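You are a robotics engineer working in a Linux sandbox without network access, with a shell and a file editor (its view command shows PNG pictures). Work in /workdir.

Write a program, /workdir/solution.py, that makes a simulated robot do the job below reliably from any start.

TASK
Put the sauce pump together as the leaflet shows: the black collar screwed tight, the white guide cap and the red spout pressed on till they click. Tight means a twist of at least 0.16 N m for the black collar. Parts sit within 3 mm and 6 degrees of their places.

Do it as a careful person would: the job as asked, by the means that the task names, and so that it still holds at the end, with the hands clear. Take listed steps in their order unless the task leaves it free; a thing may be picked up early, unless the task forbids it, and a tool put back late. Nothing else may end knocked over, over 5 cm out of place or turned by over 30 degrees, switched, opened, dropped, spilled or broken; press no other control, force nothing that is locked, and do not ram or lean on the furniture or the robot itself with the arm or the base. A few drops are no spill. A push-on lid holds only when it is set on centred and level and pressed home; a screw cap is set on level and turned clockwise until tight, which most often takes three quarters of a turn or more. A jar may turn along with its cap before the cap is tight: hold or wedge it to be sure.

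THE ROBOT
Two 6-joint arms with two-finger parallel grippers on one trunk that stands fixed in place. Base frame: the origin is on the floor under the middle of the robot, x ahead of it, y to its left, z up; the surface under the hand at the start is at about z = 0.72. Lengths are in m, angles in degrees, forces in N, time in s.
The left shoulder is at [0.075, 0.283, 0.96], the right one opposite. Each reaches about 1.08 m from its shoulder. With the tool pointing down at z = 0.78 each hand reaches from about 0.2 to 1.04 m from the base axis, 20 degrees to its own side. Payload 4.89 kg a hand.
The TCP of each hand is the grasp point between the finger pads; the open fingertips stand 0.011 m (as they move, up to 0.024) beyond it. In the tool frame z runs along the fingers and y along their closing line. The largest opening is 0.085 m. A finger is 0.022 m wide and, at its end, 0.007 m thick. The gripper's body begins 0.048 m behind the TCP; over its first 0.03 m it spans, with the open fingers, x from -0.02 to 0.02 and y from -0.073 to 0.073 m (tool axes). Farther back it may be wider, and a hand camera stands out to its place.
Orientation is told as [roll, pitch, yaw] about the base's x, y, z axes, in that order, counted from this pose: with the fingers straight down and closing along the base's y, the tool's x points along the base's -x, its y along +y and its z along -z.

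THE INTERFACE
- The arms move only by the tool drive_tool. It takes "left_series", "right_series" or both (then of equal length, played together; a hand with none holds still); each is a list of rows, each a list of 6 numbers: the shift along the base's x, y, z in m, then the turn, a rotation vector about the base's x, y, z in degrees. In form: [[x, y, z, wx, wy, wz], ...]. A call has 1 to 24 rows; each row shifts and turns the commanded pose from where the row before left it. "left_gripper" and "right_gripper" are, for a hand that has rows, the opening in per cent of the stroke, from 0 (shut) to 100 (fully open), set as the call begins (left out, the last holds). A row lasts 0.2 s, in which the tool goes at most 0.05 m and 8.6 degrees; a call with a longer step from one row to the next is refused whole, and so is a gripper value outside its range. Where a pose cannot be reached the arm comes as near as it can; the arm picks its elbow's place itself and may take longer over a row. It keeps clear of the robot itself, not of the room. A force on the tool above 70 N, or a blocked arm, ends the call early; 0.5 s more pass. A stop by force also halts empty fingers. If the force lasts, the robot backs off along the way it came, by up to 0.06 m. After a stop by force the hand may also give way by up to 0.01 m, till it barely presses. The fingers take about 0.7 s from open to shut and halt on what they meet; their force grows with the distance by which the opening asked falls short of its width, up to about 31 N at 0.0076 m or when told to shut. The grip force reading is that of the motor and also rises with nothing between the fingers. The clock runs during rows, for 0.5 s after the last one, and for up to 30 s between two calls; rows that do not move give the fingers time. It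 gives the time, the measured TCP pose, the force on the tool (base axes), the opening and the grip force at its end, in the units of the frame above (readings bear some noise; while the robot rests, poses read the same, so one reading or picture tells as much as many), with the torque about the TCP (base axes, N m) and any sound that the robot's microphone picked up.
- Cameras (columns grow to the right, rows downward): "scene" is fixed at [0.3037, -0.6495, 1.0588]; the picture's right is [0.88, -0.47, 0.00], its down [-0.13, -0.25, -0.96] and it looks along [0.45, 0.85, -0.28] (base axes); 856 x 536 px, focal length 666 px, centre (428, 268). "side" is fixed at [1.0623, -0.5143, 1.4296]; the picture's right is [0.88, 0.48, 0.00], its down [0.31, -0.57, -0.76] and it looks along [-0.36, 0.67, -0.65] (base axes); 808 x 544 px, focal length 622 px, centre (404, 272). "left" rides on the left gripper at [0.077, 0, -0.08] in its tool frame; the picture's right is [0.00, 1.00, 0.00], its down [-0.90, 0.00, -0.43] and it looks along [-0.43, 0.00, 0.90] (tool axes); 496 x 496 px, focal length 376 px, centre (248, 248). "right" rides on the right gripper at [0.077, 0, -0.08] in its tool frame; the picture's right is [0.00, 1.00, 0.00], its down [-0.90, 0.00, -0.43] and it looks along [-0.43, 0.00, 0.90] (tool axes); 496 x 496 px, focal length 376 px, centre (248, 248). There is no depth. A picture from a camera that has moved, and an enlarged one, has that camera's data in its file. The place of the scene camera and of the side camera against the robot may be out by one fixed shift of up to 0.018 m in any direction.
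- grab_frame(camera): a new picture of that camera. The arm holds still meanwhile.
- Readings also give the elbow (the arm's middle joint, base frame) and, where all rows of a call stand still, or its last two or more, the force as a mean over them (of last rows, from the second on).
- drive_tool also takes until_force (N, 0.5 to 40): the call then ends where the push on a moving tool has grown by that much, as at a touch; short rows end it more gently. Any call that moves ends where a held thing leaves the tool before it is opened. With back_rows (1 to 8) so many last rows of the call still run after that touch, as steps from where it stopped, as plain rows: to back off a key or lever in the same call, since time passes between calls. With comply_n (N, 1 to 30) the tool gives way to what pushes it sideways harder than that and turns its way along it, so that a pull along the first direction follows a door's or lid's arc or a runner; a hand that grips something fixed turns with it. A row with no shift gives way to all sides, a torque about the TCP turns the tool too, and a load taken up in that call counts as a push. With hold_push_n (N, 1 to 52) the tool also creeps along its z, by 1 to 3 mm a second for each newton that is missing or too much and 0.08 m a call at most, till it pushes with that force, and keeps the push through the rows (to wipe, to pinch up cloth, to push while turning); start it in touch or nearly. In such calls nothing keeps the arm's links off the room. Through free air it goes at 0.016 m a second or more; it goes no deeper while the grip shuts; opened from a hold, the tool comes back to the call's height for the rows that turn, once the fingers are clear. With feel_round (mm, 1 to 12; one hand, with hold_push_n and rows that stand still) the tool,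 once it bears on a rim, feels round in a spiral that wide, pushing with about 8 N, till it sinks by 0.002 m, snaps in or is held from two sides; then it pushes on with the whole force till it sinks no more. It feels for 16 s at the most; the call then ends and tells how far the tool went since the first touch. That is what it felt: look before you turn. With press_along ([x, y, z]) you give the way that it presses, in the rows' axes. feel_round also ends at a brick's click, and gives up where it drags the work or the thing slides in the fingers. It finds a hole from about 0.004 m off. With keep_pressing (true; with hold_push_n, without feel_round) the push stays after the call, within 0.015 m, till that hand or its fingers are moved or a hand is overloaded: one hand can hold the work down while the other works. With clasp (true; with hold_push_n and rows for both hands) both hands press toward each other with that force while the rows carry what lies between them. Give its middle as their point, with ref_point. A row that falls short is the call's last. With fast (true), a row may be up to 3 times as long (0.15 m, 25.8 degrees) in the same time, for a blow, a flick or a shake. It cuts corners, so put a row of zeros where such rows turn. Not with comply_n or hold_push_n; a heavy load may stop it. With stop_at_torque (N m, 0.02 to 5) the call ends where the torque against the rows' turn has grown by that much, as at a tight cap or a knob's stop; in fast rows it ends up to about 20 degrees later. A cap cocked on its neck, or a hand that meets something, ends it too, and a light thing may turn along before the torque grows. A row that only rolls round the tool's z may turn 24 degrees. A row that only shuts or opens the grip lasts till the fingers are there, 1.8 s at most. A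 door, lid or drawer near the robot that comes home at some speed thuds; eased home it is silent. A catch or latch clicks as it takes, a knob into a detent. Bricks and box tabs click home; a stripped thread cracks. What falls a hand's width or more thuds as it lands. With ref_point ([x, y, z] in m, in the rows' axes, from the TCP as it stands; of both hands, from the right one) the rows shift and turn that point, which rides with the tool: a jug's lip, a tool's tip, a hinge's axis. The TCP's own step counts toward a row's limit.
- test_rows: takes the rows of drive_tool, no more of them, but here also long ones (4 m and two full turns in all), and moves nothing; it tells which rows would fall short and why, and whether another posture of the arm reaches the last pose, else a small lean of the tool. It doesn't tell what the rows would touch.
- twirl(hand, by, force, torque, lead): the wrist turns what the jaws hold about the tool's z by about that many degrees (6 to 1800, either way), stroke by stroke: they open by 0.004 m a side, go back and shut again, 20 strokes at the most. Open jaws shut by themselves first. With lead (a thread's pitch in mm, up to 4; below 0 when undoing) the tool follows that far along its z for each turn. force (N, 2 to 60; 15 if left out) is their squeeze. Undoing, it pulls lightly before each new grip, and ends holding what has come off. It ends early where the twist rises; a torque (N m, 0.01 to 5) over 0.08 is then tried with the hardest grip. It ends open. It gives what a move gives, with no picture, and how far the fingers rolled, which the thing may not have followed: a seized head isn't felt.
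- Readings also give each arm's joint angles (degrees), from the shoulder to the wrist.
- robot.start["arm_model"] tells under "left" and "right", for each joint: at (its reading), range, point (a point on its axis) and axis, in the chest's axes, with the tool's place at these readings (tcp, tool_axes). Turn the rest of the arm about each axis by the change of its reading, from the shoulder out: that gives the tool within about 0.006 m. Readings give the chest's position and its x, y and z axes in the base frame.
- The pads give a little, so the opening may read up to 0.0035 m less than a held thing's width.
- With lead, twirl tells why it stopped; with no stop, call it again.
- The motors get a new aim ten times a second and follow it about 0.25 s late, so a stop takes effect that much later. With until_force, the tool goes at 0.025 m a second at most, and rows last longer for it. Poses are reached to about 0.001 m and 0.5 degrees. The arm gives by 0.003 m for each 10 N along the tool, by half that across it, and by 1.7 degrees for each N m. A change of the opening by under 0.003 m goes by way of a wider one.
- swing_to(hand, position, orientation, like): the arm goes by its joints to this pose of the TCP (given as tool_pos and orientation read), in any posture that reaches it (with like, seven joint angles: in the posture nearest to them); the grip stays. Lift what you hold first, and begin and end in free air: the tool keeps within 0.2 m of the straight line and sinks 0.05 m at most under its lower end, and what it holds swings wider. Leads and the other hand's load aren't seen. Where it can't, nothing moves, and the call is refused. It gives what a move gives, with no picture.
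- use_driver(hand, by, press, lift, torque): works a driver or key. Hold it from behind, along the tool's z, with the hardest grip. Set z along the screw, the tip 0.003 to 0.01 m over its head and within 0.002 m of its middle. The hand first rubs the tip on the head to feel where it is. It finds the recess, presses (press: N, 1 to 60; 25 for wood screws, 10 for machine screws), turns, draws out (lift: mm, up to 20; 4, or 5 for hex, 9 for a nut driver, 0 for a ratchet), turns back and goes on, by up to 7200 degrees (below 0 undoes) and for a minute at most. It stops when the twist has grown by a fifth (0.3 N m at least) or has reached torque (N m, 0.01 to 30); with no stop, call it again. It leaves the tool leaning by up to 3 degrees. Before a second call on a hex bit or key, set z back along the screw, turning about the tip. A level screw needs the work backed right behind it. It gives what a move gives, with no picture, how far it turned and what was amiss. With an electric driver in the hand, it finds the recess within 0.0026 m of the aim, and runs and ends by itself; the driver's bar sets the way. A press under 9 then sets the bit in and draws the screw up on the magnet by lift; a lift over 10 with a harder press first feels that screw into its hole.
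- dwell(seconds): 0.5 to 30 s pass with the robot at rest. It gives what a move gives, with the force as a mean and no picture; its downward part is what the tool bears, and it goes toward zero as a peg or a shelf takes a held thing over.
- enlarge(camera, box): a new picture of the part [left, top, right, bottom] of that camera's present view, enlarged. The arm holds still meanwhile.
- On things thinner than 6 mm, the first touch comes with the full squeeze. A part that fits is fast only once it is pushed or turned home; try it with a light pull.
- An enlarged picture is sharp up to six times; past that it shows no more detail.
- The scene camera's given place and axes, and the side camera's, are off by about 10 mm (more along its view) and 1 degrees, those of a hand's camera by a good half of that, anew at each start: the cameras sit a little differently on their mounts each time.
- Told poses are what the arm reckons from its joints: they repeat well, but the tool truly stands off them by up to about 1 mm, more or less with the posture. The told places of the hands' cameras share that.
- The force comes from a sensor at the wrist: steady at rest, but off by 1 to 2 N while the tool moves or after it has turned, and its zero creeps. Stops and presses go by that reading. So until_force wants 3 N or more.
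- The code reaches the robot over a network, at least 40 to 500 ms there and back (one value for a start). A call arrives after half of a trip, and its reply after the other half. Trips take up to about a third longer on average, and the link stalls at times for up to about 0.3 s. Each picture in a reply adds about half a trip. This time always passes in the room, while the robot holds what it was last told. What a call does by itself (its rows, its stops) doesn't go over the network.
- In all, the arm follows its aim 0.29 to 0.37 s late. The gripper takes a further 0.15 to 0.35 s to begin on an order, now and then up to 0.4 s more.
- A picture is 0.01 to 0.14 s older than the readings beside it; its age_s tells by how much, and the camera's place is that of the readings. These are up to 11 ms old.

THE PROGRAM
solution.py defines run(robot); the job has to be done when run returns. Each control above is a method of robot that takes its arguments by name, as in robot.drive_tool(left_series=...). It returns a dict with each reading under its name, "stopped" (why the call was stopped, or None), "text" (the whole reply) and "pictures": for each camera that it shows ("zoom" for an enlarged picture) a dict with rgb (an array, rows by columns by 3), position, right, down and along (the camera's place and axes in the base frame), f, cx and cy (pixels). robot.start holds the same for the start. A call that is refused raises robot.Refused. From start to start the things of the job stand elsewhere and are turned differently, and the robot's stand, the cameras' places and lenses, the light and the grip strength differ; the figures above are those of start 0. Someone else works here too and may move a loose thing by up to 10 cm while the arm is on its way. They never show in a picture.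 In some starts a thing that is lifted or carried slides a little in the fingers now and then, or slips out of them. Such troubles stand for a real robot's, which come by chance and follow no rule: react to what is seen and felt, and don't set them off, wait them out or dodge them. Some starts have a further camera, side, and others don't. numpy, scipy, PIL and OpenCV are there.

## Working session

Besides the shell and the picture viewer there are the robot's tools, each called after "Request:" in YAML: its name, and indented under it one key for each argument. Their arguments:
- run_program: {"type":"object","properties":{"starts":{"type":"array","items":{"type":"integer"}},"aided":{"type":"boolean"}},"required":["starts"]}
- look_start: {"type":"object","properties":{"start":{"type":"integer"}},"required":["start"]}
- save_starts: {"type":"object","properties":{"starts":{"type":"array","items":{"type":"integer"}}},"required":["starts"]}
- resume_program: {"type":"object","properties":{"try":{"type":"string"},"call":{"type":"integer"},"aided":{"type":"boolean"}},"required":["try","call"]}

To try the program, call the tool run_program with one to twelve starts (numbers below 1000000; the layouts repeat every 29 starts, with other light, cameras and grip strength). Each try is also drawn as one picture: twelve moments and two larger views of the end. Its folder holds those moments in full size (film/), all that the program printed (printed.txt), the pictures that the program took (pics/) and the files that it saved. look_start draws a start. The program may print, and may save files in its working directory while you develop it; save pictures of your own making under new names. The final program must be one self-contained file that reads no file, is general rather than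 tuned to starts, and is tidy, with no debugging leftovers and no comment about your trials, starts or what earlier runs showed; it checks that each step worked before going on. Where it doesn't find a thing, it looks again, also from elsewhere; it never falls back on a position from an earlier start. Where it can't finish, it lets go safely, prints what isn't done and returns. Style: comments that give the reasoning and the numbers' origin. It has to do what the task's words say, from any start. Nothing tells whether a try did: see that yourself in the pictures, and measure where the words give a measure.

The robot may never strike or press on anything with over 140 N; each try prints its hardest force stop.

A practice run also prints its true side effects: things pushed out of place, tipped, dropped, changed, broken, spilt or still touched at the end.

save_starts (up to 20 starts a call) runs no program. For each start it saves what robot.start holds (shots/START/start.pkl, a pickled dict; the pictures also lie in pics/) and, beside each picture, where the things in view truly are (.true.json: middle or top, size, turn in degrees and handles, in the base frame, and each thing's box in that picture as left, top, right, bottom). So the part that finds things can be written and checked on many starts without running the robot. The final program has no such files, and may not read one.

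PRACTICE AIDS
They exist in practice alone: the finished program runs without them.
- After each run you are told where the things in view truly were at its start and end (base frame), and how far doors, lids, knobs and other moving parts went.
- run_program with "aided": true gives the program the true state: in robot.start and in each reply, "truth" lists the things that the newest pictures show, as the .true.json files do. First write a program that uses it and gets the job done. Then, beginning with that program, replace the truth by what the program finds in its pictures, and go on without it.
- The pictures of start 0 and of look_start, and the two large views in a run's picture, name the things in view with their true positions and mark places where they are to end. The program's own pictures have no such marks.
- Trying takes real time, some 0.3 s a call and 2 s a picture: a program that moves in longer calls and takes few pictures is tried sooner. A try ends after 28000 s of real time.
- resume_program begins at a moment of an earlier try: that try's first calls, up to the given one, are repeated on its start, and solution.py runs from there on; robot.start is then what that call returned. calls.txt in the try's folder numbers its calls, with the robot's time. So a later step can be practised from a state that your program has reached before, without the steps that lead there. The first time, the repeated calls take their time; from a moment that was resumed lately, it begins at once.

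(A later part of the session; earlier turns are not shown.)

Request:
run_program:
  starts: [108,116,117,118,119,120,123,125,130,132,133,143]
  aided: false

```text
start 108: the program ran to its end; ended at 879 s after 324 calls; force stops 0; side effects: none; picture: runs/041_start108/film.png
truly, at the start (base frame, m): sauce pot middle [0.818, 0.155, 0.772], turned -92.0 degrees; square pot lid middle [0.635, 0.444, 0.742], turned -5.0 degrees; pump barrel middle [0.792, 0.307, 0.791], turned 65.0 degrees; drip cup middle [0.777, 0.564, 0.735], turned -101.0 degrees; valve ball middle [0.911, 0.048, 0.728], turned 90.0 degrees; return spring middle [0.672, -0.25, 0.731], turned 2.0 degrees; blue piston middle [0.599, 0.013, 0.769], turned -32.0 degrees; yellow portion ring middle [0.586, 0.102, 0.727], turned 119.0 degrees; black collar middle [0.9, -0.021, 0.735], turned 87.0 degrees; white guide cap middle [0.644, 0.075, 0.726], turned 61.0 degrees; red spout middle [0.763, -0.249, 0.733], turned 92.0 degrees; pot lid board middle [0.75, 0.395, 0.736], turned -90.0 degrees; pump parts board middle [0.742, -0.088, 0.734], turned -90.0 degrees; take-away box right side middle [0.642, 0.252, 0.611], turned to 0.0 degrees (shut 90.0, open 0.0); take-away box right front ear middle [0.642, 0.367, 0.611], turned to -0.0 degrees (shut 90.0, open 0.0)
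truly, at the end (base frame, m): sauce pot middle [0.818, 0.155, 0.772], turned -93.0 degrees; square pot lid middle [0.858, 0.153, 0.831], turned -2.0 degrees; pump barrel middle [0.858, 0.153, 0.807], turned 29.0 degrees; drip cup middle [0.748, 0.157, 0.745], turned -59.0 degrees; valve ball middle [0.858, 0.153, 0.758], turned 94.0 degrees; return spring middle [0.858, 0.153, 0.794], turned 174.0 degrees; yellow portion ring middle [0.858, 0.153, 0.882], turned -174.0 degrees; black collar middle [0.858, 0.153, 0.844], turned -153.0 degrees; white guide cap middle [0.858, 0.153, 0.869], turned 28.0 degrees; red spout middle [0.809, 0.156, 0.921], turned -94.0 degrees
truly, parts that move: take-away box right side turns from 90 (shut) to 0 (open) degrees: 0 at the start, 0 to 0 on the way, 0 at the end; take-away box right front ear turns from 90 (shut) to 0 (open) degrees: -0 at the start, -0 to -0 on the way, -0 at the end
spring: the spring is not where it was expected
The pump is put together.

start 116: the program ran to its end; ended at 712 s after 266 calls; force stops 0; side effects: none; picture: runs/041_start116/film.png
truly, at the start (base frame, m): sauce pot middle [0.823, 0.162, 0.772], turned 72.0 degrees; square pot lid middle [0.715, 0.45, 0.742], turned 178.0 degrees; pump barrel middle [0.666, 0.342, 0.791], turned -65.0 degrees; drip cup middle [0.943, 0.337, 0.735], turned -97.0 degrees; valve ball middle [0.9, -0.055, 0.736], turned 73.0 degrees; return spring middle [0.766, -0.128, 0.77], turned -16.0 degrees; blue piston middle [0.724, -0.146, 0.769], turned -87.0 degrees; yellow portion ring middle [0.962, -0.039, 0.727], turned 85.0 degrees; black collar middle [0.888, -0.157, 0.737], turned 59.0 degrees; white guide cap middle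 [0.718, -0.063, 0.734], turned 100.0 degrees; red spout middle [0.667, -0.247, 0.733], turned -50.0 degrees; pot lid board middle [0.75, 0.395, 0.736], turned -90.0 degrees; pump parts board middle [0.75, -0.085, 0.734], turned -90.0 degrees
truly, at the end (base frame, m): sauce pot middle [0.822, 0.16, 0.772], turned 68.0 degrees; square pot lid middle [0.785, 0.175, 0.831], turned 159.0 degrees; pump barrel middle [0.785, 0.174, 0.807], turned -100.0 degrees; drip cup middle [0.887, 0.134, 0.745], turned 57.0 degrees; valve ball middle [0.785, 0.174, 0.758], turned 118.0 degrees; return spring middle [0.786, 0.174, 0.794], turned -24.0 degrees; blue piston middle [0.786, 0.174, 0.878], turned -41.0 degrees; yellow portion ring middle [0.785, 0.174, 0.882], turned 102.0 degrees; black collar middle [0.785, 0.175, 0.844], turned 98.0 degrees; white guide cap middle [0.785, 0.174, 0.869], turned 102.0 degrees; red spout middle [0.831, 0.157, 0.921], turned 69.0 degrees
The pump is put together.

start 117: the program ran to its end; ended at 1617 s after 487 calls; force stops 0; side effects: none; picture: runs/041_start117/film.png
truly, at the start (base frame, m): sauce pot middle [0.794, 0.052, 0.772], turned -129.0 degrees; square pot lid middle [0.859, 0.356, 0.742], turned 140.0 degrees; pump barrel middle [0.996, 0.115, 0.783], turned -145.0 degrees; drip cup middle [0.991, 0.252, 0.743], turned 140.0 degrees; valve ball middle [0.472, 0.027, 0.736], turned -32.0 degrees; return spring middle [0.493, -0.017, 0.77], turned 38.0 degrees; blue piston middle [0.721, -0.121, 0.769], turned -152.0 degrees; yellow portion ring middle [0.647, 0.02, 0.727], turned -25.0 degrees; black collar middle [0.355, -0.05, 0.734], turned 80.0 degrees; white guide cap middle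 [0.559, -0.074, 0.734], turned 1.0 degrees; red spout middle [0.59, 0.133, 0.733], turned -131.0 degrees; pump parts board middle [0.541, -0.095, 0.734], turned -135.0 degrees
truly, at the end (base frame, m): sauce pot middle [0.794, 0.052, 0.772], turned -129.0 degrees; square pot lid middle [0.825, 0.027, 0.831], turned 141.0 degrees; pump barrel middle [0.826, 0.027, 0.807], turned 166.0 degrees; drip cup middle [0.901, 0.157, 0.768], turned 115.0 degrees; valve ball middle [0.826, 0.027, 0.758], turned 135.0 degrees; return spring middle [0.826, 0.028, 0.794], turned -10.0 degrees; blue piston middle [0.826, 0.027, 0.878], turned -131.0 degrees; yellow portion ring middle [0.826, 0.027, 0.882], turned -30.0 degrees; black collar middle [0.825, 0.027, 0.844], turned 77.0 degrees; white guide cap middle [0.826, 0.027, 0.869], turned -28.0 degrees; red spout middle [0.59, 0.133, 0.733], turned -131.0 degrees
cup: the cup slipped out of the fingers
cup: the cup is nowhere to be seen
cup: the cup is nowhere to be seen
cup: the cup is nowhere to be seen
cup: the cup is nowhere to be seen
cup: the cup is nowhere to be seen
cup: the cup is nowhere to be seen
cup: the cup is nowhere to be seen
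Not fitted: cup, spout

start 118: the program ran to its end; ended at 778 s after 307 calls; force stops 0; side effects: none; picture: runs/041_start118/film.png
truly, at the start (base frame, m): sauce pot middle [0.711, 0.135, 0.772], turned -140.0 degrees; square pot lid middle [0.864, 0.45, 0.741], turned -133.0 degrees; pump barrel middle [1.074, 0.36, 0.783], turned 27.0 degrees; drip cup middle [0.863, 0.16, 0.739], turned -137.0 degrees; valve ball middle [0.872, 0.119, 0.728], turned -142.0 degrees; return spring middle [0.621, -0.218, 0.731], turned 41.0 degrees; blue piston middle [0.506, 0.021, 0.769], turned 168.0 degrees; yellow portion ring middle [0.534, -0.141, 0.735], turned 6.0 degrees; black collar middle [0.369, -0.067, 0.729], turned -65.0 degrees; white guide cap middle [0.619, 0.264, 0.726], turned -112.0 degrees; red spout middle [0.852, 0.019, 0.733], turned 123.0 degrees; pump parts board middle [0.541, -0.025, 0.734], turned -135.0 degrees; pot lid board middle [0.88, 0.315, 0.736], turned -135.0 degrees
truly, at the end (base frame, m): sauce pot middle [0.711, 0.135, 0.772], turned -140.0 degrees; square pot lid middle [0.737, 0.104, 0.831], turned -140.0 degrees; pump barrel middle [0.737, 0.104, 0.807], turned -16.0 degrees; drip cup middle [0.667, 0.189, 0.745], turned -137.0 degrees; valve ball middle [0.737, 0.104, 0.758], turned -148.0 degrees; return spring middle [0.738, 0.104, 0.794], turned -155.0 degrees; blue piston middle [0.738, 0.104, 0.878], turned 153.0 degrees; yellow portion ring middle [0.737, 0.103, 0.882], turned 51.0 degrees; black collar middle [0.737, 0.104, 0.844], turned 9.0 degrees; white guide cap middle [0.737, 0.104, 0.869], turned -87.0 degrees; red spout middle [0.707, 0.142, 0.921], turned -141.0 degrees
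spring: the spring is not where it was expected
The pump is put together.

start 119: the program ran to its end; ended at 715 s after 282 calls; force stops 0; side effects: none; picture: runs/041_start119/film.png
truly, at the start (base frame, m): sauce pot middle [0.832, 0.231, 0.772], turned -85.0 degrees; square pot lid middle [0.775, 0.406, 0.742], turned -93.0 degrees; pump barrel middle [0.872, 0.58, 0.783], turned 71.0 degrees; drip cup middle [0.927, 0.44, 0.743], turned 76.0 degrees; valve ball middle [0.746, 0.104, 0.728], turned -142.0 degrees; return spring middle [0.868, -0.107, 0.77], turned -75.0 degrees; blue piston middle [0.619, 0.023, 0.761], turned 0.0 degrees; yellow portion ring middle [0.675, 0.231, 0.727], turned 109.0 degrees; black collar middle [0.97, -0.058, 0.734], turned 28.0 degrees; white guide cap middle [0.825, -0.205, 0.726], turned 40.0 degrees; red spout middle [0.712, -0.203, 0.733], turned 73.0 degrees; pot lid board middle [0.804, 0.437, 0.736], turned -87.0 degrees; pump parts board middle [0.8, -0.035, 0.734], turned -90.0 degrees
truly, at the end (base frame, m): sauce pot middle [0.832, 0.231, 0.772], turned -85.0 degrees; square pot lid middle [0.872, 0.235, 0.831], turned -84.0 degrees; pump barrel middle [0.873, 0.235, 0.807], turned 62.0 degrees; drip cup middle [0.763, 0.224, 0.745], turned 26.0 degrees; valve ball middle [0.873, 0.235, 0.758], turned -146.0 degrees; return spring middle [0.873, 0.234, 0.794], turned -70.0 degrees; blue piston middle [0.873, 0.235, 0.878], turned -19.0 degrees; yellow portion ring middle [0.873, 0.235, 0.882], turned 130.0 degrees; black collar middle [0.872, 0.235, 0.844], turned 8.0 degrees; white guide cap middle [0.873, 0.235, 0.869], turned 86.0 degrees; red spout middle [0.825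, 0.23, 0.921], turned -83.0 degrees
The pump is put together.

start 120: the program ran to its end; ended at 754 s after 284 calls; force stops 0; side effects: none; picture: runs/041_start120/film.png
truly, at the start (base frame, m): sauce pot middle [0.842, 0.111, 0.772], turned -133.0 degrees; square pot lid middle [0.953, 0.354, 0.742], turned -27.0 degrees; pump barrel middle [0.751, 0.244, 0.783], turned -25.0 degrees; drip cup middle [1.008, 0.027, 0.735], turned -168.0 degrees; valve ball middle [0.479, 0.04, 0.728], turned 98.0 degrees; return spring middle [0.685, 0.168, 0.762], turned -103.0 degrees; blue piston middle [0.921, -0.041, 0.761], turned 132.0 degrees; yellow portion ring middle [0.739, -0.037, 0.735], turned -130.0 degrees; black collar middle [0.637, -0.056, 0.737], turned -54.0 degrees; white guide cap middle [0.734, -0.202, 0.732], turned 42.0 degrees; red spout middle [0.551, -0.163, 0.739], turned -81.0 degrees; pump parts board middle [0.647, -0.06, 0.734], turned -135.0 degrees; pot lid board middle [1.015, 0.257, 0.736], turned -135.0 degrees
truly, at the end (base frame, m): sauce pot middle [0.809, 0.093, 0.772], turned -134.0 degrees; square pot lid middle [0.837, 0.065, 0.831], turned -44.0 degrees; pump barrel middle [0.838, 0.065, 0.807], turned -74.0 degrees; drip cup middle [0.759, 0.143, 0.745], turned 158.0 degrees; return spring middle [0.837, 0.065, 0.794], turned -143.0 degrees; blue piston middle [0.838, 0.064, 0.878], turned 148.0 degrees; yellow portion ring middle [0.838, 0.065, 0.882], turned -119.0 degrees; black collar middle [0.837, 0.065, 0.844], turned -7.0 degrees; white guide cap middle [0.838, 0.065, 0.869], turned -31.0 degrees; red spout middle [0.803, 0.099, 0.921], turned -134.0 degrees
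cup: no hand can get at the cup
The pump is put together.

start 123: the program ran to its end; ended at 791 s after 308 calls; force stops 0; side effects: none; picture: runs/041_start123/film.png
truly, at the start (base frame, m): sauce pot middle [0.777, 0.076, 0.772], turned -142.0 degrees; square pot lid middle [0.879, 0.298, 0.742], turned 103.0 degrees; pump barrel middle [0.989, 0.015, 0.783], turned -42.0 degrees; drip cup middle [1.009, 0.222, 0.743], turned 105.0 degrees; valve ball middle [0.447, -0.025, 0.728], turned 120.0 degrees; return spring middle [0.686, 0.199, 0.762], turned -124.0 degrees; blue piston middle [0.583, 0.031, 0.769], turned -75.0 degrees; yellow portion ring middle [0.866, -0.066, 0.727], turned -89.0 degrees; black collar middle [0.423, -0.085, 0.734], turned -160.0 degrees; white guide cap middle [0.767, -0.288, 0.726], turned -145.0 degrees; red spout middle [0.718, -0.137, 0.741], turned -144.0 degrees; pump parts board middle [0.612, -0.095, 0.734], turned -135.0 degrees; sauce board middle [0.541, -0.173, 0.614], turned -135.0 degrees
truly, at the end (base frame, m): sauce pot middle [0.777, 0.076, 0.772], turned -143.0 degrees; square pot lid middle [0.802, 0.045, 0.831], turned 128.0 degrees; pump barrel middle [0.802, 0.045, 0.807], turned -44.0 degrees; drip cup middle [0.735, 0.131, 0.745], turned 57.0 degrees; valve ball middle [0.802, 0.045, 0.758], turned -83.0 degrees; return spring middle [0.803, 0.045, 0.794], turned -103.0 degrees; blue piston middle [0.802, 0.045, 0.878], turned -97.0 degrees; yellow portion ring middle [0.802, 0.045, 0.882], turned -102.0 degrees; black collar middle [0.802, 0.045, 0.844], turned 179.0 degrees; white guide cap middle [0.802, 0.045, 0.869], turned -153.0 degrees; red spout middle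 [0.773, 0.084, 0.921], turned -143.0 degrees
truly, parts that move: take-away box right front ear turns from 90 (shut) to 0 (open) degrees: -0 at the start, -0 to -0 on the way, -0 at the end; take-away box right side turns from 90 (shut) to 0 (open) degrees: 0 at the start, 0 to 0 on the way, 0 at the end; take-away box right back ear turns from 90 (shut) to 0 (open) degrees: 0 at the start, 0 to 0 on the way, 0 at the end; take-away box right lid wing turns from 90 (shut) to 0 (open) degrees: 0 at the start, 0 to 0 on the way, 0 at the end
ball: the left hand cannot put the ball down
The pump is put together.

start 125: the program ran to its end; ended at 692 s after 255 calls; force stops 0; side effects: none; picture: runs/041_start125/film.png
truly, at the start (base frame, m): sauce pot middle [0.857, 0.06, 0.772], turned -135.0 degrees; square pot lid middle [0.871, 0.304, 0.742], turned 41.0 degrees; pump barrel middle [0.719, 0.201, 0.783], turned -121.0 degrees; drip cup middle [1.078, 0.266, 0.743], turned -57.0 degrees; valve ball middle [0.66, 0.053, 0.736], turned 101.0 degrees; return spring middle [0.871, -0.125, 0.762], turned 116.0 degrees; blue piston middle [0.503, -0.17, 0.761], turned 108.0 degrees; yellow portion ring middle [0.706, 0.063, 0.727], turned -117.0 degrees; black collar middle [0.554, -0.109, 0.737], turned -79.0 degrees; white guide cap middle [0.621, 0.162, 0.726], turned 27.0 degrees; red spout middle [0.773, -0.187, 0.738], turned -74.0 degrees; pot lid board middle [0.967, 0.251, 0.736], turned -131.0 degrees; pump parts board middle [0.647, -0.06, 0.734], turned -135.0 degrees
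truly, at the end (base frame, m): sauce pot middle [0.821, 0.077, 0.772], turned -135.0 degrees; square pot lid middle [0.849, 0.048, 0.831], turned 45.0 degrees; pump barrel middle [0.848, 0.048, 0.807], turned -160.0 degrees; drip cup middle [0.771, 0.126, 0.745], turned -122.0 degrees; valve ball middle [0.848, 0.048, 0.758], turned 137.0 degrees; return spring middle [0.848, 0.049, 0.794], turned 89.0 degrees; blue piston middle [0.848, 0.049, 0.878], turned 108.0 degrees; yellow portion ring middle [0.848, 0.049, 0.882], turned -72.0 degrees; black collar middle [0.849, 0.048, 0.844], turned -12.0 degrees; white guide cap middle [0.848, 0.048, 0.869], turned 65.0 degrees; red spout middle [0.814, 0.083, 0.921], turned -135.0 degrees
The pump is put together.

start 130: the program ran to its end; ended at 903 s after 359 calls; force stops 0; side effects: none; picture: runs/041_start130/film.png
truly, at the start (base frame, m): sauce pot middle [0.787, 0.083, 0.772], turned 67.0 degrees; square pot lid middle [0.891, 0.445, 0.742], turned -44.0 degrees; pump barrel middle [0.618, 0.155, 0.783], turned 166.0 degrees; drip cup middle [0.968, 0.293, 0.743], turned -134.0 degrees; valve ball middle [0.41, 0.054, 0.736], turned -77.0 degrees; return spring middle [0.439, -0.153, 0.731], turned 137.0 degrees; blue piston middle [0.741, -0.003, 0.733], turned -65.0 degrees; yellow portion ring middle [0.554, -0.189, 0.735], turned -134.0 degrees; black collar middle [0.38, -0.032, 0.735], turned -42.0 degrees; white guide cap middle [0.734, -0.084, 0.726], turned 57.0 degrees; red spout middle [0.529, 0.023, 0.741], turned 95.0 degrees; pump parts board middle [0.541, -0.025, 0.734], turned -135.0 degrees; leaflet middle [0.972, -0.116, 0.853], turned -137.0 degrees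; pot lid board middle [0.925, 0.331, 0.736], turned -129.0 degrees; take-away box right side middle [0.703, 0.29, 0.611], turned to 0.0 degrees (shut 90.0, open 0.0)
truly, at the end (base frame, m): sauce pot middle [0.787, 0.083, 0.772], turned 67.0 degrees; square pot lid middle [0.75, 0.099, 0.831], turned -113.0 degrees; pump barrel middle [0.75, 0.098, 0.807], turned -168.0 degrees; drip cup middle [0.851, 0.055, 0.745], turned -143.0 degrees; valve ball middle [0.75, 0.098, 0.758], turned -66.0 degrees; return spring middle [0.751, 0.098, 0.794], turned 133.0 degrees; blue piston middle [0.751, 0.098, 0.878], turned 166.0 degrees; yellow portion ring middle [0.751, 0.098, 0.882], turned -133.0 degrees; black collar middle [0.75, 0.099, 0.844], turned -31.0 degrees; white guide cap middle [0.75, 0.098, 0.869], turned 74.0 degrees; red spout middle [0.796, 0.079, 0.921], turned 67.0 degrees
truly, parts that move: take-away box right side turns from 90 (shut) to 0 (open) degrees: 0 at the start, 0 to 0 on the way, 0 at the end
collar: the collar is not where it was expected
piston: the piston has slid in the fingers
The pump is put together.

start 132: the program ran to its end; ended at 742 s after 285 calls; force stops 0; side effects: none; picture: runs/041_start132/film.png
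truly, at the start (base frame, m): sauce pot middle [0.821, 0.054, 0.772], turned 47.0 degrees; square pot lid middle [0.959, 0.308, 0.742], turned 100.0 degrees; pump barrel middle [0.671, 0.276, 0.783], turned -80.0 degrees; drip cup middle [0.994, 0.135, 0.741], turned -114.0 degrees; valve ball middle [0.709, -0.023, 0.728], turned 5.0 degrees; return spring middle [0.801, -0.087, 0.762], turned -32.0 degrees; blue piston middle [0.569, -0.18, 0.769], turned -94.0 degrees; yellow portion ring middle [0.464, 0.083, 0.727], turned 44.0 degrees; black collar middle [0.464, -0.163, 0.729], turned 111.0 degrees; white guide cap middle [0.576, -0.031, 0.734], turned 143.0 degrees; red spout middle [0.623, 0.174, 0.733], turned -180.0 degrees; pump parts board middle [0.576, -0.06, 0.734], turned -135.0 degrees; take-away box right back ear middle [0.657, 0.173, 0.611], turned to 0.0 degrees (shut 90.0, open 0.0)
truly, at the end (base frame, m): sauce pot middle [0.821, 0.054, 0.772], turned 46.0 degrees; square pot lid middle [0.792, 0.082, 0.831], turned 47.0 degrees; pump barrel middle [0.792, 0.081, 0.807], turned -134.0 degrees; drip cup middle [0.871, 0.006, 0.745], turned -67.0 degrees; return spring middle [0.793, 0.08, 0.794], turned -10.0 degrees; blue piston middle [0.792, 0.081, 0.878], turned -92.0 degrees; yellow portion ring middle [0.793, 0.081, 0.882], turned -9.0 degrees; black collar middle [0.792, 0.082, 0.844], turned 165.0 degrees; white guide cap middle [0.792, 0.081, 0.869], turned 124.0 degrees; red spout middle [0.828, 0.047, 0.921], turned 47.0 degrees
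truly, parts that move: take-away box right back ear turns from 90 (shut) to 0 (open) degrees: 0 at the start, 0 to 0 on the way, 0 at the end; take-away box right front ear turns from 90 (shut) to 0 (open) degrees: -0 at the start, -0 to -0 on the way, -0 at the end; take-away box right side turns from 90 (shut) to 0 (open) degrees: 0 at the start, 0 to 0 on the way, 0 at the end
collar: the collar is not where it was expected
The pump is put together.

start 133: the program ran to its end; ended at 679 s after 261 calls; force stops 0; side effects: none; picture: runs/041_start133/film.png
truly, at the start (base frame, m): sauce pot middle [0.799, 0.176, 0.772], turned -85.0 degrees; square pot lid middle [0.664, 0.354, 0.742], turned 176.0 degrees; pump barrel middle [1.037, 0.42, 0.783], turned -51.0 degrees; drip cup middle [0.964, 0.34, 0.735], turned 93.0 degrees; valve ball middle [0.561, -0.203, 0.728], turned 163.0 degrees; return spring middle [0.742, -0.088, 0.77], turned -160.0 degrees; blue piston middle [0.808, -0.005, 0.769], turned -121.0 degrees; yellow portion ring middle [0.79, -0.073, 0.735], turned -173.0 degrees; black collar middle [0.821, -0.16, 0.737], turned 53.0 degrees; white guide cap middle [0.635, -0.205, 0.732], turned 160.0 degrees; red spout middle [0.728, -0.216, 0.739], turned 11.0 degrees; pump parts board middle [0.75, -0.085, 0.734], turned -90.0 degrees; pot lid board middle [0.75, 0.395, 0.736], turned -90.0 degrees
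truly, at the end (base frame, m): sauce pot middle [0.799, 0.176, 0.772], turned -85.0 degrees; square pot lid middle [0.839, 0.179, 0.831], turned -175.0 degrees; pump barrel middle [0.839, 0.179, 0.807], turned -117.0 degrees; drip cup middle [0.729, 0.17, 0.745], turned 128.0 degrees; valve ball middle [0.839, 0.179, 0.758], turned 1.0 degrees; return spring middle [0.838, 0.179, 0.794], turned -108.0 degrees; blue piston middle [0.839, 0.179, 0.878], turned -96.0 degrees; yellow portion ring middle [0.839, 0.179, 0.882], turned -143.0 degrees; black collar middle [0.839, 0.179, 0.844], turned 106.0 degrees; white guide cap middle [0.839, 0.179, 0.869], turned -141.0 degrees; red spout middle [0.79, 0.175, 0.921], turned -85.0 degrees
The pump is put together.

start 143: the program ran to its end; ended at 717 s after 252 calls; force stops 0; side effects: none; picture: runs/041_start143/film.png
truly, at the start (base frame, m): sauce pot middle [0.814, -0.069, 0.772], turned -129.0 degrees; square pot lid middle [0.905, 0.219, 0.742], turned -135.0 degrees; pump barrel middle [1.112, 0.264, 0.738], turned 130.0 degrees; drip cup middle [0.845, 0.08, 0.735], turned 38.0 degrees; valve ball middle [0.778, -0.262, 0.728], turned -74.0 degrees; return spring middle [0.614, -0.058, 0.77], turned 30.0 degrees; blue piston middle [0.55, -0.325, 0.761], turned -116.0 degrees; yellow portion ring middle [0.703, 0.135, 0.727], turned 153.0 degrees; black collar middle [0.525, -0.031, 0.736], turned -79.0 degrees; white guide cap middle [0.651, -0.307, 0.734], turned -80.0 degrees; red spout middle [0.558, -0.178, 0.741], turned 134.0 degrees; pump parts board middle [0.612, -0.166, 0.734], turned -135.0 degrees; sauce board middle [0.541, -0.244, 0.614], turned -135.0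 degrees
truly, at the end (base frame, m): sauce pot middle [0.814, -0.069, 0.772], turned -129.0 degrees; square pot lid middle [0.845, -0.094, 0.831], turned -129.0 degrees; pump barrel middle [1.112, 0.264, 0.738], turned 130.0 degrees; drip cup middle [0.845, 0.08, 0.735], turned 38.0 degrees; valve ball middle [0.778, -0.262, 0.728], turned -74.0 degrees; return spring middle [0.614, -0.058, 0.77], turned 30.0 degrees; blue piston middle [0.55, -0.325, 0.761], turned -116.0 degrees; yellow portion ring middle [0.703, 0.135, 0.727], turned 153.0 degrees; black collar middle [0.525, -0.031, 0.736], turned -79.0 degrees; white guide cap middle [0.651, -0.307, 0.734], turned -80.0 degrees; red spout middle [0.558, -0.178, 0.741], turned 134.0 degrees
truly, parts that move: take-away box right front ear turns from 90 (shut) to 0 (open) degrees: -0 at the start, -0 to -0 on the way, -0 at the end; take-away box right side turns from 90 (shut) to 0 (open) degrees: 0 at the start, 0 to 0 on the way, 0 at the end; take-away box right back ear turns from 90 (shut) to 0 (open) degrees: 0 at the start, 0 to 0 on the way, 0 at the end; take-away box right lid wing turns from 90 (shut) to 0 (open) degrees: 0 at the start, 0 to 0 on the way, 0 at the end; smoker lid turns from 0 (shut) to 102 (open) degrees: -0 at the start, -0 to -0 on the way, -0 at the end
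barrel: the barrel is nowhere to be seen
barrel: no hand can get at the barrel
barrel: no hand can get at the barrel
barrel: no hand can get at the barrel
barrel: no hand can get at the barrel
barrel: the barrel is not where it was expected
barrel: no hand can get at the barrel
barrel: the barrel is not where it was expected
Not fitted: barrel, collar, ball, spring, piston, cap, ring, cup, spout
```

```bash
cd /workdir; pgrep -af mc2; wc -l tmp/mc2_?.txt; grep -h "\[[a-z]\|FAIL\|Error" tmp/mc2_?.txt | cut -c1-420; ls runs/041_start143 runs/041_start143/pics | head -80; cat runs/041_start143/calls.txt | grep -n -v drive_tool | sed -n 1,400p | wc -l
```

```text
   38 tmp/mc2_a.txt
   50 tmp/mc2_b.txt
   88 total
9 9 pot[ 0.93 -0.03] lid:l30/4 barr:l0/4 l0/13 l0/22 l0/31 [the barrel cannot be held the right way]l0/4 l0/13 l0/22 l0/31 [the barrel cannot be held the right way]l0/4 l0/13 l0/22 l0/31 [the barrel cannot be held the right way]l0/4 l0/13 l0/22 l0/31 [the barrel cannot be held the right way]FAIL coll:l0/4 l0/13 l0/22 l0/31 [the collar cannot be held the right way]l0/4 l0/13 l0/22 l0/31 [the collar cannot be held the 
33 4 pot[0.89 0.08] DRAG lid:l0/1 barr:l15/2 coll:l0/1 ball:l0/2 spri:l0/1 pist:l15/2 cap:l15/4 ring:l0/2 cup:[no hand can get at the cup][no hand can get at the cup][no hand can get at the cup][no hand can get at the cup]FAIL spou:l0/2  1095 100s
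67 9 pot[0.9  0.06] lid:l15/2 barr:l15/2 coll:l0/4 l0/13 l0/22 l0/31 [the collar cannot be held the right way]l0/4 l0/13 l0/22 l0/31 [the collar cannot be held the right way]l0/4 l0/13 l0/22 l0/31 [the collar cannot be held the right way]l0/4 l0/13 l0/22 l0/31 [the collar cannot be held the right way]FAIL ball:l15/3 spri:l15/2 pist:l15/1 cap:l15/3 ring:l15/3 cup:l45/6 spou:r0/4 l15/3  2012 80s
83 25 pot[0.81 0.12] lid:l0/1 barr:l0/1 coll:r15/6 l0/1 ball:r15/4 spri:l15/1 pist:l0/0 cap:l0/2 ring:l15/3 cup:[the cup had to be pushed out of a corner]l15/6 spou:l0/1  1566 38s
96 9 pot[0.91 0.04] lid:l15/2 barr:l15/3 coll:l0/4 l0/13 l0/22 l0/31 [the collar cannot be held the right way]l0/4 l0/13 l0/22 l0/31 [the collar cannot be held the right way]l0/4 l0/13 l0/22 l0/31 [the collar cannot be held the right way]l0/4 l0/13 l0/22 l0/31 [the collar cannot be held the right way]FAIL ball:l15/3 spri:r0/4 l15/2 pist:l15/2 cap:l15/4 ring:l15/4 cup:[no hand can get at the cup][no hand can get at th
97 10 pot[0.71 0.12] lid:l15/3 barr:l15/2 coll:l0/1 ball:l0/2 spri:l0/0 pist:l15/1 cap:l0/2 ring:l0/2 cup:[no hand can get at the cup][no hand can get at the cup][no hand can get at the cup][no hand can get at the cup]FAIL spou:l0/1  1275 38s
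103 16 pot[0.83 0.1 ] lid:l0/2 barr:l0/1 coll:l0/1 ball:l15/3 spri:l0/1 pist:l0/0 cap:l0/2 ring:l0/2 cup:l30/6 l0/12 l0/21 l0/30 [the cup cannot be held the right way]l0/3 l0/12 l0/21 l0/30 [the cup cannot be held the right way]l0/3 l0/12 l0/21 l0/30 [the cup cannot be held the right way]l0/3 l0/12 l0/21 l0/30 [the cup cannot be held the right way]FAIL spou:l0/2  1847 135s
runs/041_start143:
calls.txt
film
film.png
pics
printed.txt
solution.py

runs/041_start143/pics:
000_left.json
000_left.png
000_right.json
000_right.png
000_scene.json
000_scene.png
000_side.json
000_side.png
001_zoom.json
001_zoom.png
002_zoom.json
002_zoom.png
003_zoom.json
003_zoom.png
004_zoom.json
004_zoom.png
008_left.json
008_left.png
011_left.json
011_left.png
013_left.json
013_left.png
016_left.json
016_left.png
020_left.json
020_left.png
024_right.json
024_right.png
027_right.json
027_right.png
029_right.json
029_right.png
032_right.json
032_right.png
038_zoom.json
038_zoom.png
040_zoom.json
040_zoom.png
043_zoom.json
043_zoom.png
050_zoom.json
050_zoom.png
052_zoom.json
052_zoom.png
054_zoom.json
054_zoom.png
055_zoom.json
055_zoom.png
062_zoom.json
062_zoom.png
068_left.json
068_left.png
070_left.json
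070_left.png
072_left.json
072_left.png
075_left.json
075_left.png
079_left.json
079_left.png
083_right.json
083_right.png
085_right.json
085_right.png
087_right.json
087_right.png
090_right.json
090_right.png
095_zoom.json
095_zoom.png
099_zoom.json
98
```

View /workdir/runs/041_start117/film.png

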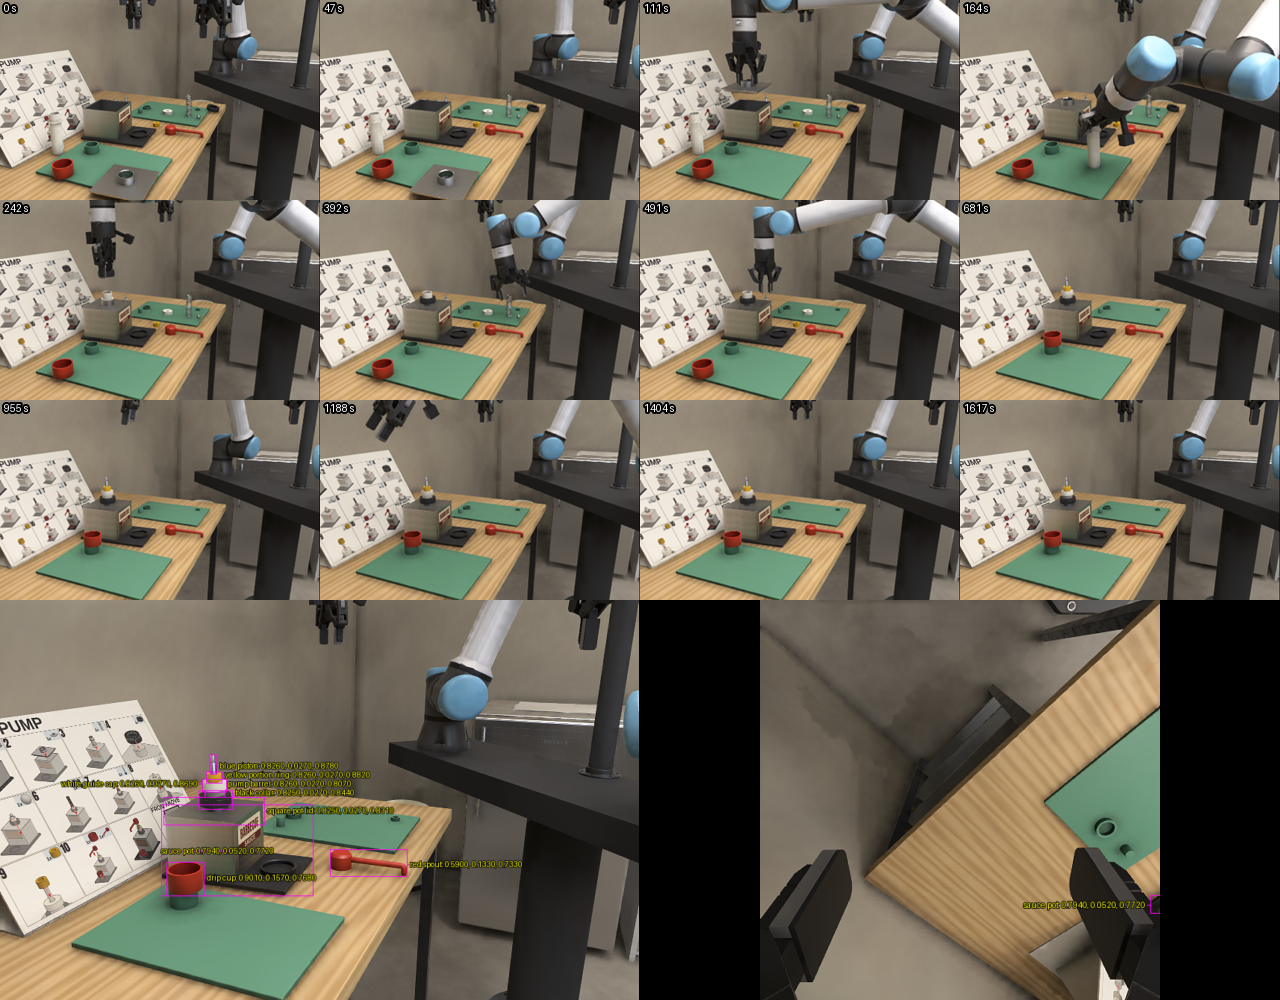

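View /workdir/runs/041_start143/film.png

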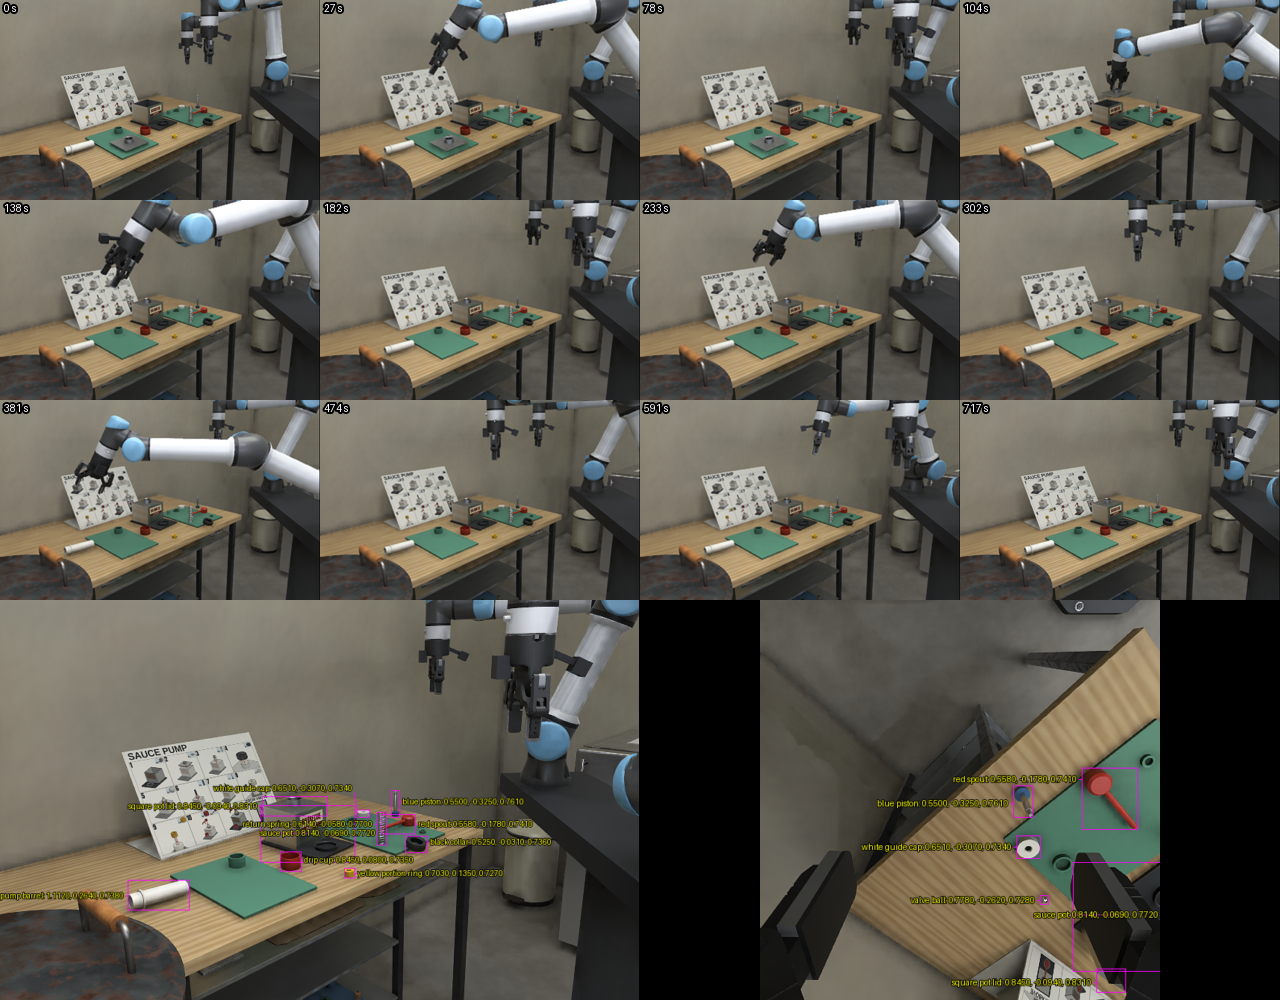

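```bash
cd /workdir; pkill -f mc2.py; cat tmp/sets.py; cat tmp/picof.py; sed -n 1,12p runs/041_start143/calls.txt | cut -c1-250; cat runs/041_start143/pics/068_left.json; ls runs/041_start143/pics | grep png | tr '\n' ' '; echo; ls runs/041_start117/pics | grep png | tr '\n' ' '; cat runs/038_start27/printed.txt; sed -n 1,75p src/c_views.py
```

```text
import re
def survey_sets(pattern='runs/*',first=True):
    """yields (folder, layout, cameras) for the first survey of each fresh run"""
    for d in sorted(glob.glob(pattern)):
        s=int(d.split('start')[1])%29
        sts=sorted(glob.glob(d+'/state_lid*.pkl'))
        if not sts or not os.path.isdir(d+'/pics') or int(d[5:8])<20 or 24<int(d[5:8])<32: continue
        st=pickle.load(open(sts[0],'rb'));P=d+'/pics/'
        fs=sorted(f for f in os.listdir(P) if f.endswith(('left.png','right.png')) and not f.startswith('000'))[:9]
        if len(fs)<9: continue
        yield d,s,[[runview(P+f,a['mount'],.085) for f in fs if h in f] for a,h in zip(st['arms'],('left','right'))]
import sys,glob
def picof(run,call):
    k=0
    for l in open(f'/workdir/runs/{run}/calls.txt'):
        w=l.split()
        if w and w[0].isdigit() and w[3] in('enlarge','grab_frame'):
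            k+=1
            if int(w[0])==call: return [p for p in sorted(glob.glob(f'/workdir/runs/{run}/pics/*.png')) if '/000_' not in p][k-1]
def checks(run,name):
    return [(int(l.split()[0][1:]),l.split()[-1]) for l in open(f'/workdir/runs/{run}/log.txt') if f'CHECK {name}' in l]
if __name__=='__main__':
    for run in sorted(glob.glob('/workdir/runs/020_*')):
        run=run.split('/')[-1]
        for c,r in checks(run,sys.argv[1]): print(picof(run,c)[9:],end=' ')
1 0.2 s enlarge
2 0.3 s enlarge
3 2.8 s enlarge
4 2.9 s enlarge
5 8.0 s drive_tool
6 10.7 s drive_tool
7 10.8 s grab_frame
8 13.4 s drive_tool
9 13.4 s grab_frame
10 16.3 s drive_tool
11 16.3 s grab_frame
12 21.0 s drive_tool
{"position": [0.4393, 0.347, 1.2099], "right": [-0.5041, 0.8578, 0.1006], "down": [0.8378, 0.4575, 0.2979], "along": [0.2095, 0.2345, -0.9493], "f": 376.0, "cx": 248.0, "cy": 248.0, "age_s": 0.101}000_left.png 000_right.png 000_scene.png 000_side.png 001_zoom.png 002_zoom.png 003_zoom.png 004_zoom.png 008_left.png 011_left.png 013_left.png 016_left.png 020_left.png 024_right.png 027_right.png 029_right.png 032_right.png 038_zoom.png 040_zoom.png 043_zoom.png 050_zoom.png 052_zoom.png 054_zoom.png 055_zoom.png 062_zoom.png 068_left.png 070_left.png 072_left.png 075_left.png 079_left.png 083_right.png 085_right.png 087_right.png 090_right.png 095_zoom.png 099_zoom.png 104_left.png 106_left.png 109_left.png 111_left.png 115_left.png 118_right.png 120_right.png 123_right.png 125_right.png 130_zoom.png 134_zoom.png 138_left.png 141_left.png 143_left.png 145_left.png 149_left.png 152_right.png 154_right.png 156_right.png 159_right.png 164_zoom.png 167_zoom.png 172_left.png 174_left.png 176_left.png 178_left.png 182_left.png 185_right.png 187_right.png 189_right.png 192_right.png 197_zoom.png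 200_zoom.png 204_left.png 207_left.png 209_left.png 211_left.png 214_left.png 218_right.png 220_right.png 222_right.png 224_right.png 230_zoom.png 232_zoom.png 236_left.png 238_left.png 240_left.png 243_left.png 246_left.png 249_right.png 251_right.png 253_right.png 256_right.png 260_zoom.png 264_zoom.png 268_left.png 270_left.png 272_left.png 274_left.png 278_left.png 281_right.png 283_right.png 285_right.png 287_right.png 292_zoom.png 294_zoom.png 
000_left.png 000_right.png 000_scene.png 000_side.png 001_zoom.png 002_zoom.png 003_zoom.png 004_zoom.png 008_left.png 011_left.png 013_left.png 016_left.png 020_left.png 024_right.png 027_right.png 029_right.png 032_right.png 038_zoom.png 040_zoom.png 043_zoom.png 051_zoom.png 052_zoom.png 059_zoom.png 062_zoom.png 066_zoom.png 068_zoom.png 076_zoom.png 083_zoom.png 085_zoom.png 088_zoom.png 095_zoom.png 096_zoom.png 104_zoom.png 107_zoom.png 109_zoom.png 111_zoom.png 118_zoom.png 119_zoom.png 142_zoom.png 145_zoom.png 147_zoom.png 149_zoom.png 155_zoom.png 156_zoom.png 158_zoom.png 161_zoom.png 165_zoom.png 167_zoom.png 169_zoom.png 172_zoom.png 178_zoom.png 179_zoom.png 180_zoom.png 186_zoom.png 187_zoom.png 191_zoom.png 193_zoom.png 195_zoom.png 197_zoom.png 204_zoom.png 205_zoom.png 211_zoom.png 214_zoom.png 216_zoom.png 218_zoom.png 220_zoom.png 227_zoom.png 228_zoom.png 236_zoom.png 239_zoom.png 241_zoom.png 243_zoom.png 249_zoom.png 250_zoom.png 258_zoom.png 260_zoom.png 262_zoom.png 264_zoom.png 274_left.png 276_left.png 278_left.png 280_left.png 283_left.png 287_right.png 289_right.png 291_right.png 293_right.png 298_zoom.png 300_zoom.png 302_zoom.png 304_zoom.png 307_zoom.png 309_zoom.png 314_left.png 316_left.png 318_left.png 320_left.png 323_left.png 326_right.png 328_right.png 331_right.png 333_right.png 337_zoom.png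 339_zoom.png 342_zoom.png 344_zoom.png 346_zoom.png 348_zoom.png 353_left.png 355_left.png 357_left.png 359_left.png 362_left.png 365_right.png 367_right.png 369_right.png 372_right.png 376_zoom.png 378_zoom.png 380_zoom.png 382_zoom.png 385_zoom.png 387_zoom.png 391_left.png 393_left.png 395_left.png 397_left.png 401_left.png 404_right.png 406_right.png 408_right.png 410_right.png 414_zoom.png 416_zoom.png 418_zoom.png 421_zoom.png 423_zoom.png 425_zoom.png 429_left.png 431_left.png 433_left.png 435_left.png 439_left.png 442_right.png 444_right.png 446_right.png 448_right.png 453_zoom.png 455_zoom.png 457_zoom.png 459_zoom.png 462_zoom.png 464_zoom.png 469_left.png 471_left.png 473_left.png 475_left.png 478_left.png 481_right.png 483_right.png 485_right.png 487_right.png 492_zoom.png 494_zoom.png 496_zoom.png 498_zoom.png 501_zoom.png 503_zoom.png 507_left.png 510_left.png 512_left.png 514_left.png 517_left.png 520_right.png 522_right.png 524_right.png 526_right.png 530_zoom.png 533_zoom.png 535_zoom.png 537_zoom.png 539_zoom.png 541_zoom.png barrel: the barrel is not where it was expected
The pump is put together.


# ---------------------------------------------------------------- pictures

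# The hand cameras as the robot's description gives them. The columns of MOUNT are right, down and along.
MOUNT = frame(np.array([[0, 1, 0], [-0.9026, 0, -0.4305], [-0.4305, 0, 0.9026]]).T, [0.077, 0, -0.08])
PICTURE, FOCAL = 496, 376.0
FAINT = 0.04        # an edge on which the brightness changes by this share a pixel counts half: wood grain is fainter


def look_up(image, uv):
    """The image's values at pixel places uv (any shape by 2); zero outside of it."""
    flat = (uv.reshape(-1, 2) - 0.5).astype(np.float32)
    padded = np.resize(flat, (-(-len(flat) // 1024) or 1, 1024, 2))
    values = cv2.remap(image, padded, None, cv2.INTER_LINEAR)
    return values.reshape(-1, *image.shape[2:])[:len(flat)].reshape(uv.shape[:-1] + image.shape[2:])


class Camera:
    """A hand camera with its tool at some pose, and what on the hand stands in its way."""

    def __init__(self, tool, mount, blockers, f=FOCAL, centre=(PICTURE / 2, PICTURE / 2), size=(PICTURE, PICTURE)):
        self.tool, self.pose = tool, tool @ mount
        self.eye = self.pose[:3, 3]
        self.f, self.centre, self.size = f, np.array(centre), np.array(size)
        self.blockers = [(shape, tool @ at) for shape, at in blockers]

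    def project(self, points):
        p = apply(inverse(self.pose), points)
        return self.centre + self.f * p[..., :2] / np.maximum(p[..., 2:], 1e-3)

    def scale(self, point):
        """Pixels to the metre at this point."""
        return self.f / max((point - self.eye) @ self.pose[:3, 2], 0.02)

    def sees(self, points, others=(), border=3):
        """Which points lie in the picture and behind none of the others, (shape, pose) each."""
        uv = self.project(points)
        seen = np.all((uv > border) & (uv < self.size - border), -1)
        ways = unit(points - self.eye)
        for grow, things in ((0.002, self.blockers), (-0.0003, others)):
            for shape, pose in things:
                middle = apply(pose, shape.middle) - self.eye
                near = seen & (middle @ middle - (ways @ middle) ** 2 < (shape.extent + 0.002) ** 2)
                if near.any():
                    back = inverse(pose)
                    seen[near] = ~shape.hides(apply(back, points[near]), apply(back, self.eye), grow)
        return seen

    def outline(self, shape, pose, pixels, others=()):
        """A shape's visible edge points, some pixels apart: in its frame, and their picture normals."""
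        pitch = pixels / self.scale(apply(pose, shape.middle))
        points, tangents = shape.edges(apply(inverse(pose), self.eye), pitch)
        way = self.project(apply(pose, points + 1e-4 * tangents)) - self.project(apply(pose, points))
        seen = self.sees(apply(pose, points), others)
        return points[seen], unit(way[seen])[:, ::-1] * [1, -1]


def told_pose(picture):
    axes = Rotation.from_matrix(np.array([picture[k] for k in ("right", "down", "along")]).T).as_matrix()
    return frame(axes, picture["position"])


class View(Camera):
    """One picture of a hand camera, which is told to sit at one place on the tool and truly sits at another."""

    def __init__(self, picture, mount, blockers=(), told_mount=MOUNT):
        self.rgb = picture["rgb"]
        super().__init__(told_pose(picture) @ inverse(told_mount), mount, blockers,
                         picture["f"], (picture["cx"], picture["cy"]), self.rgb.shape[1::-1])
        # The added 25 keeps the noise of dark pixels from looking like contrast.
        self.smooth = cv2.GaussianBlur(self.rgb.astype(np.float32) + 25, (0, 0), 0.9)
        self._grain = {}

    def grain(self, blur):
```

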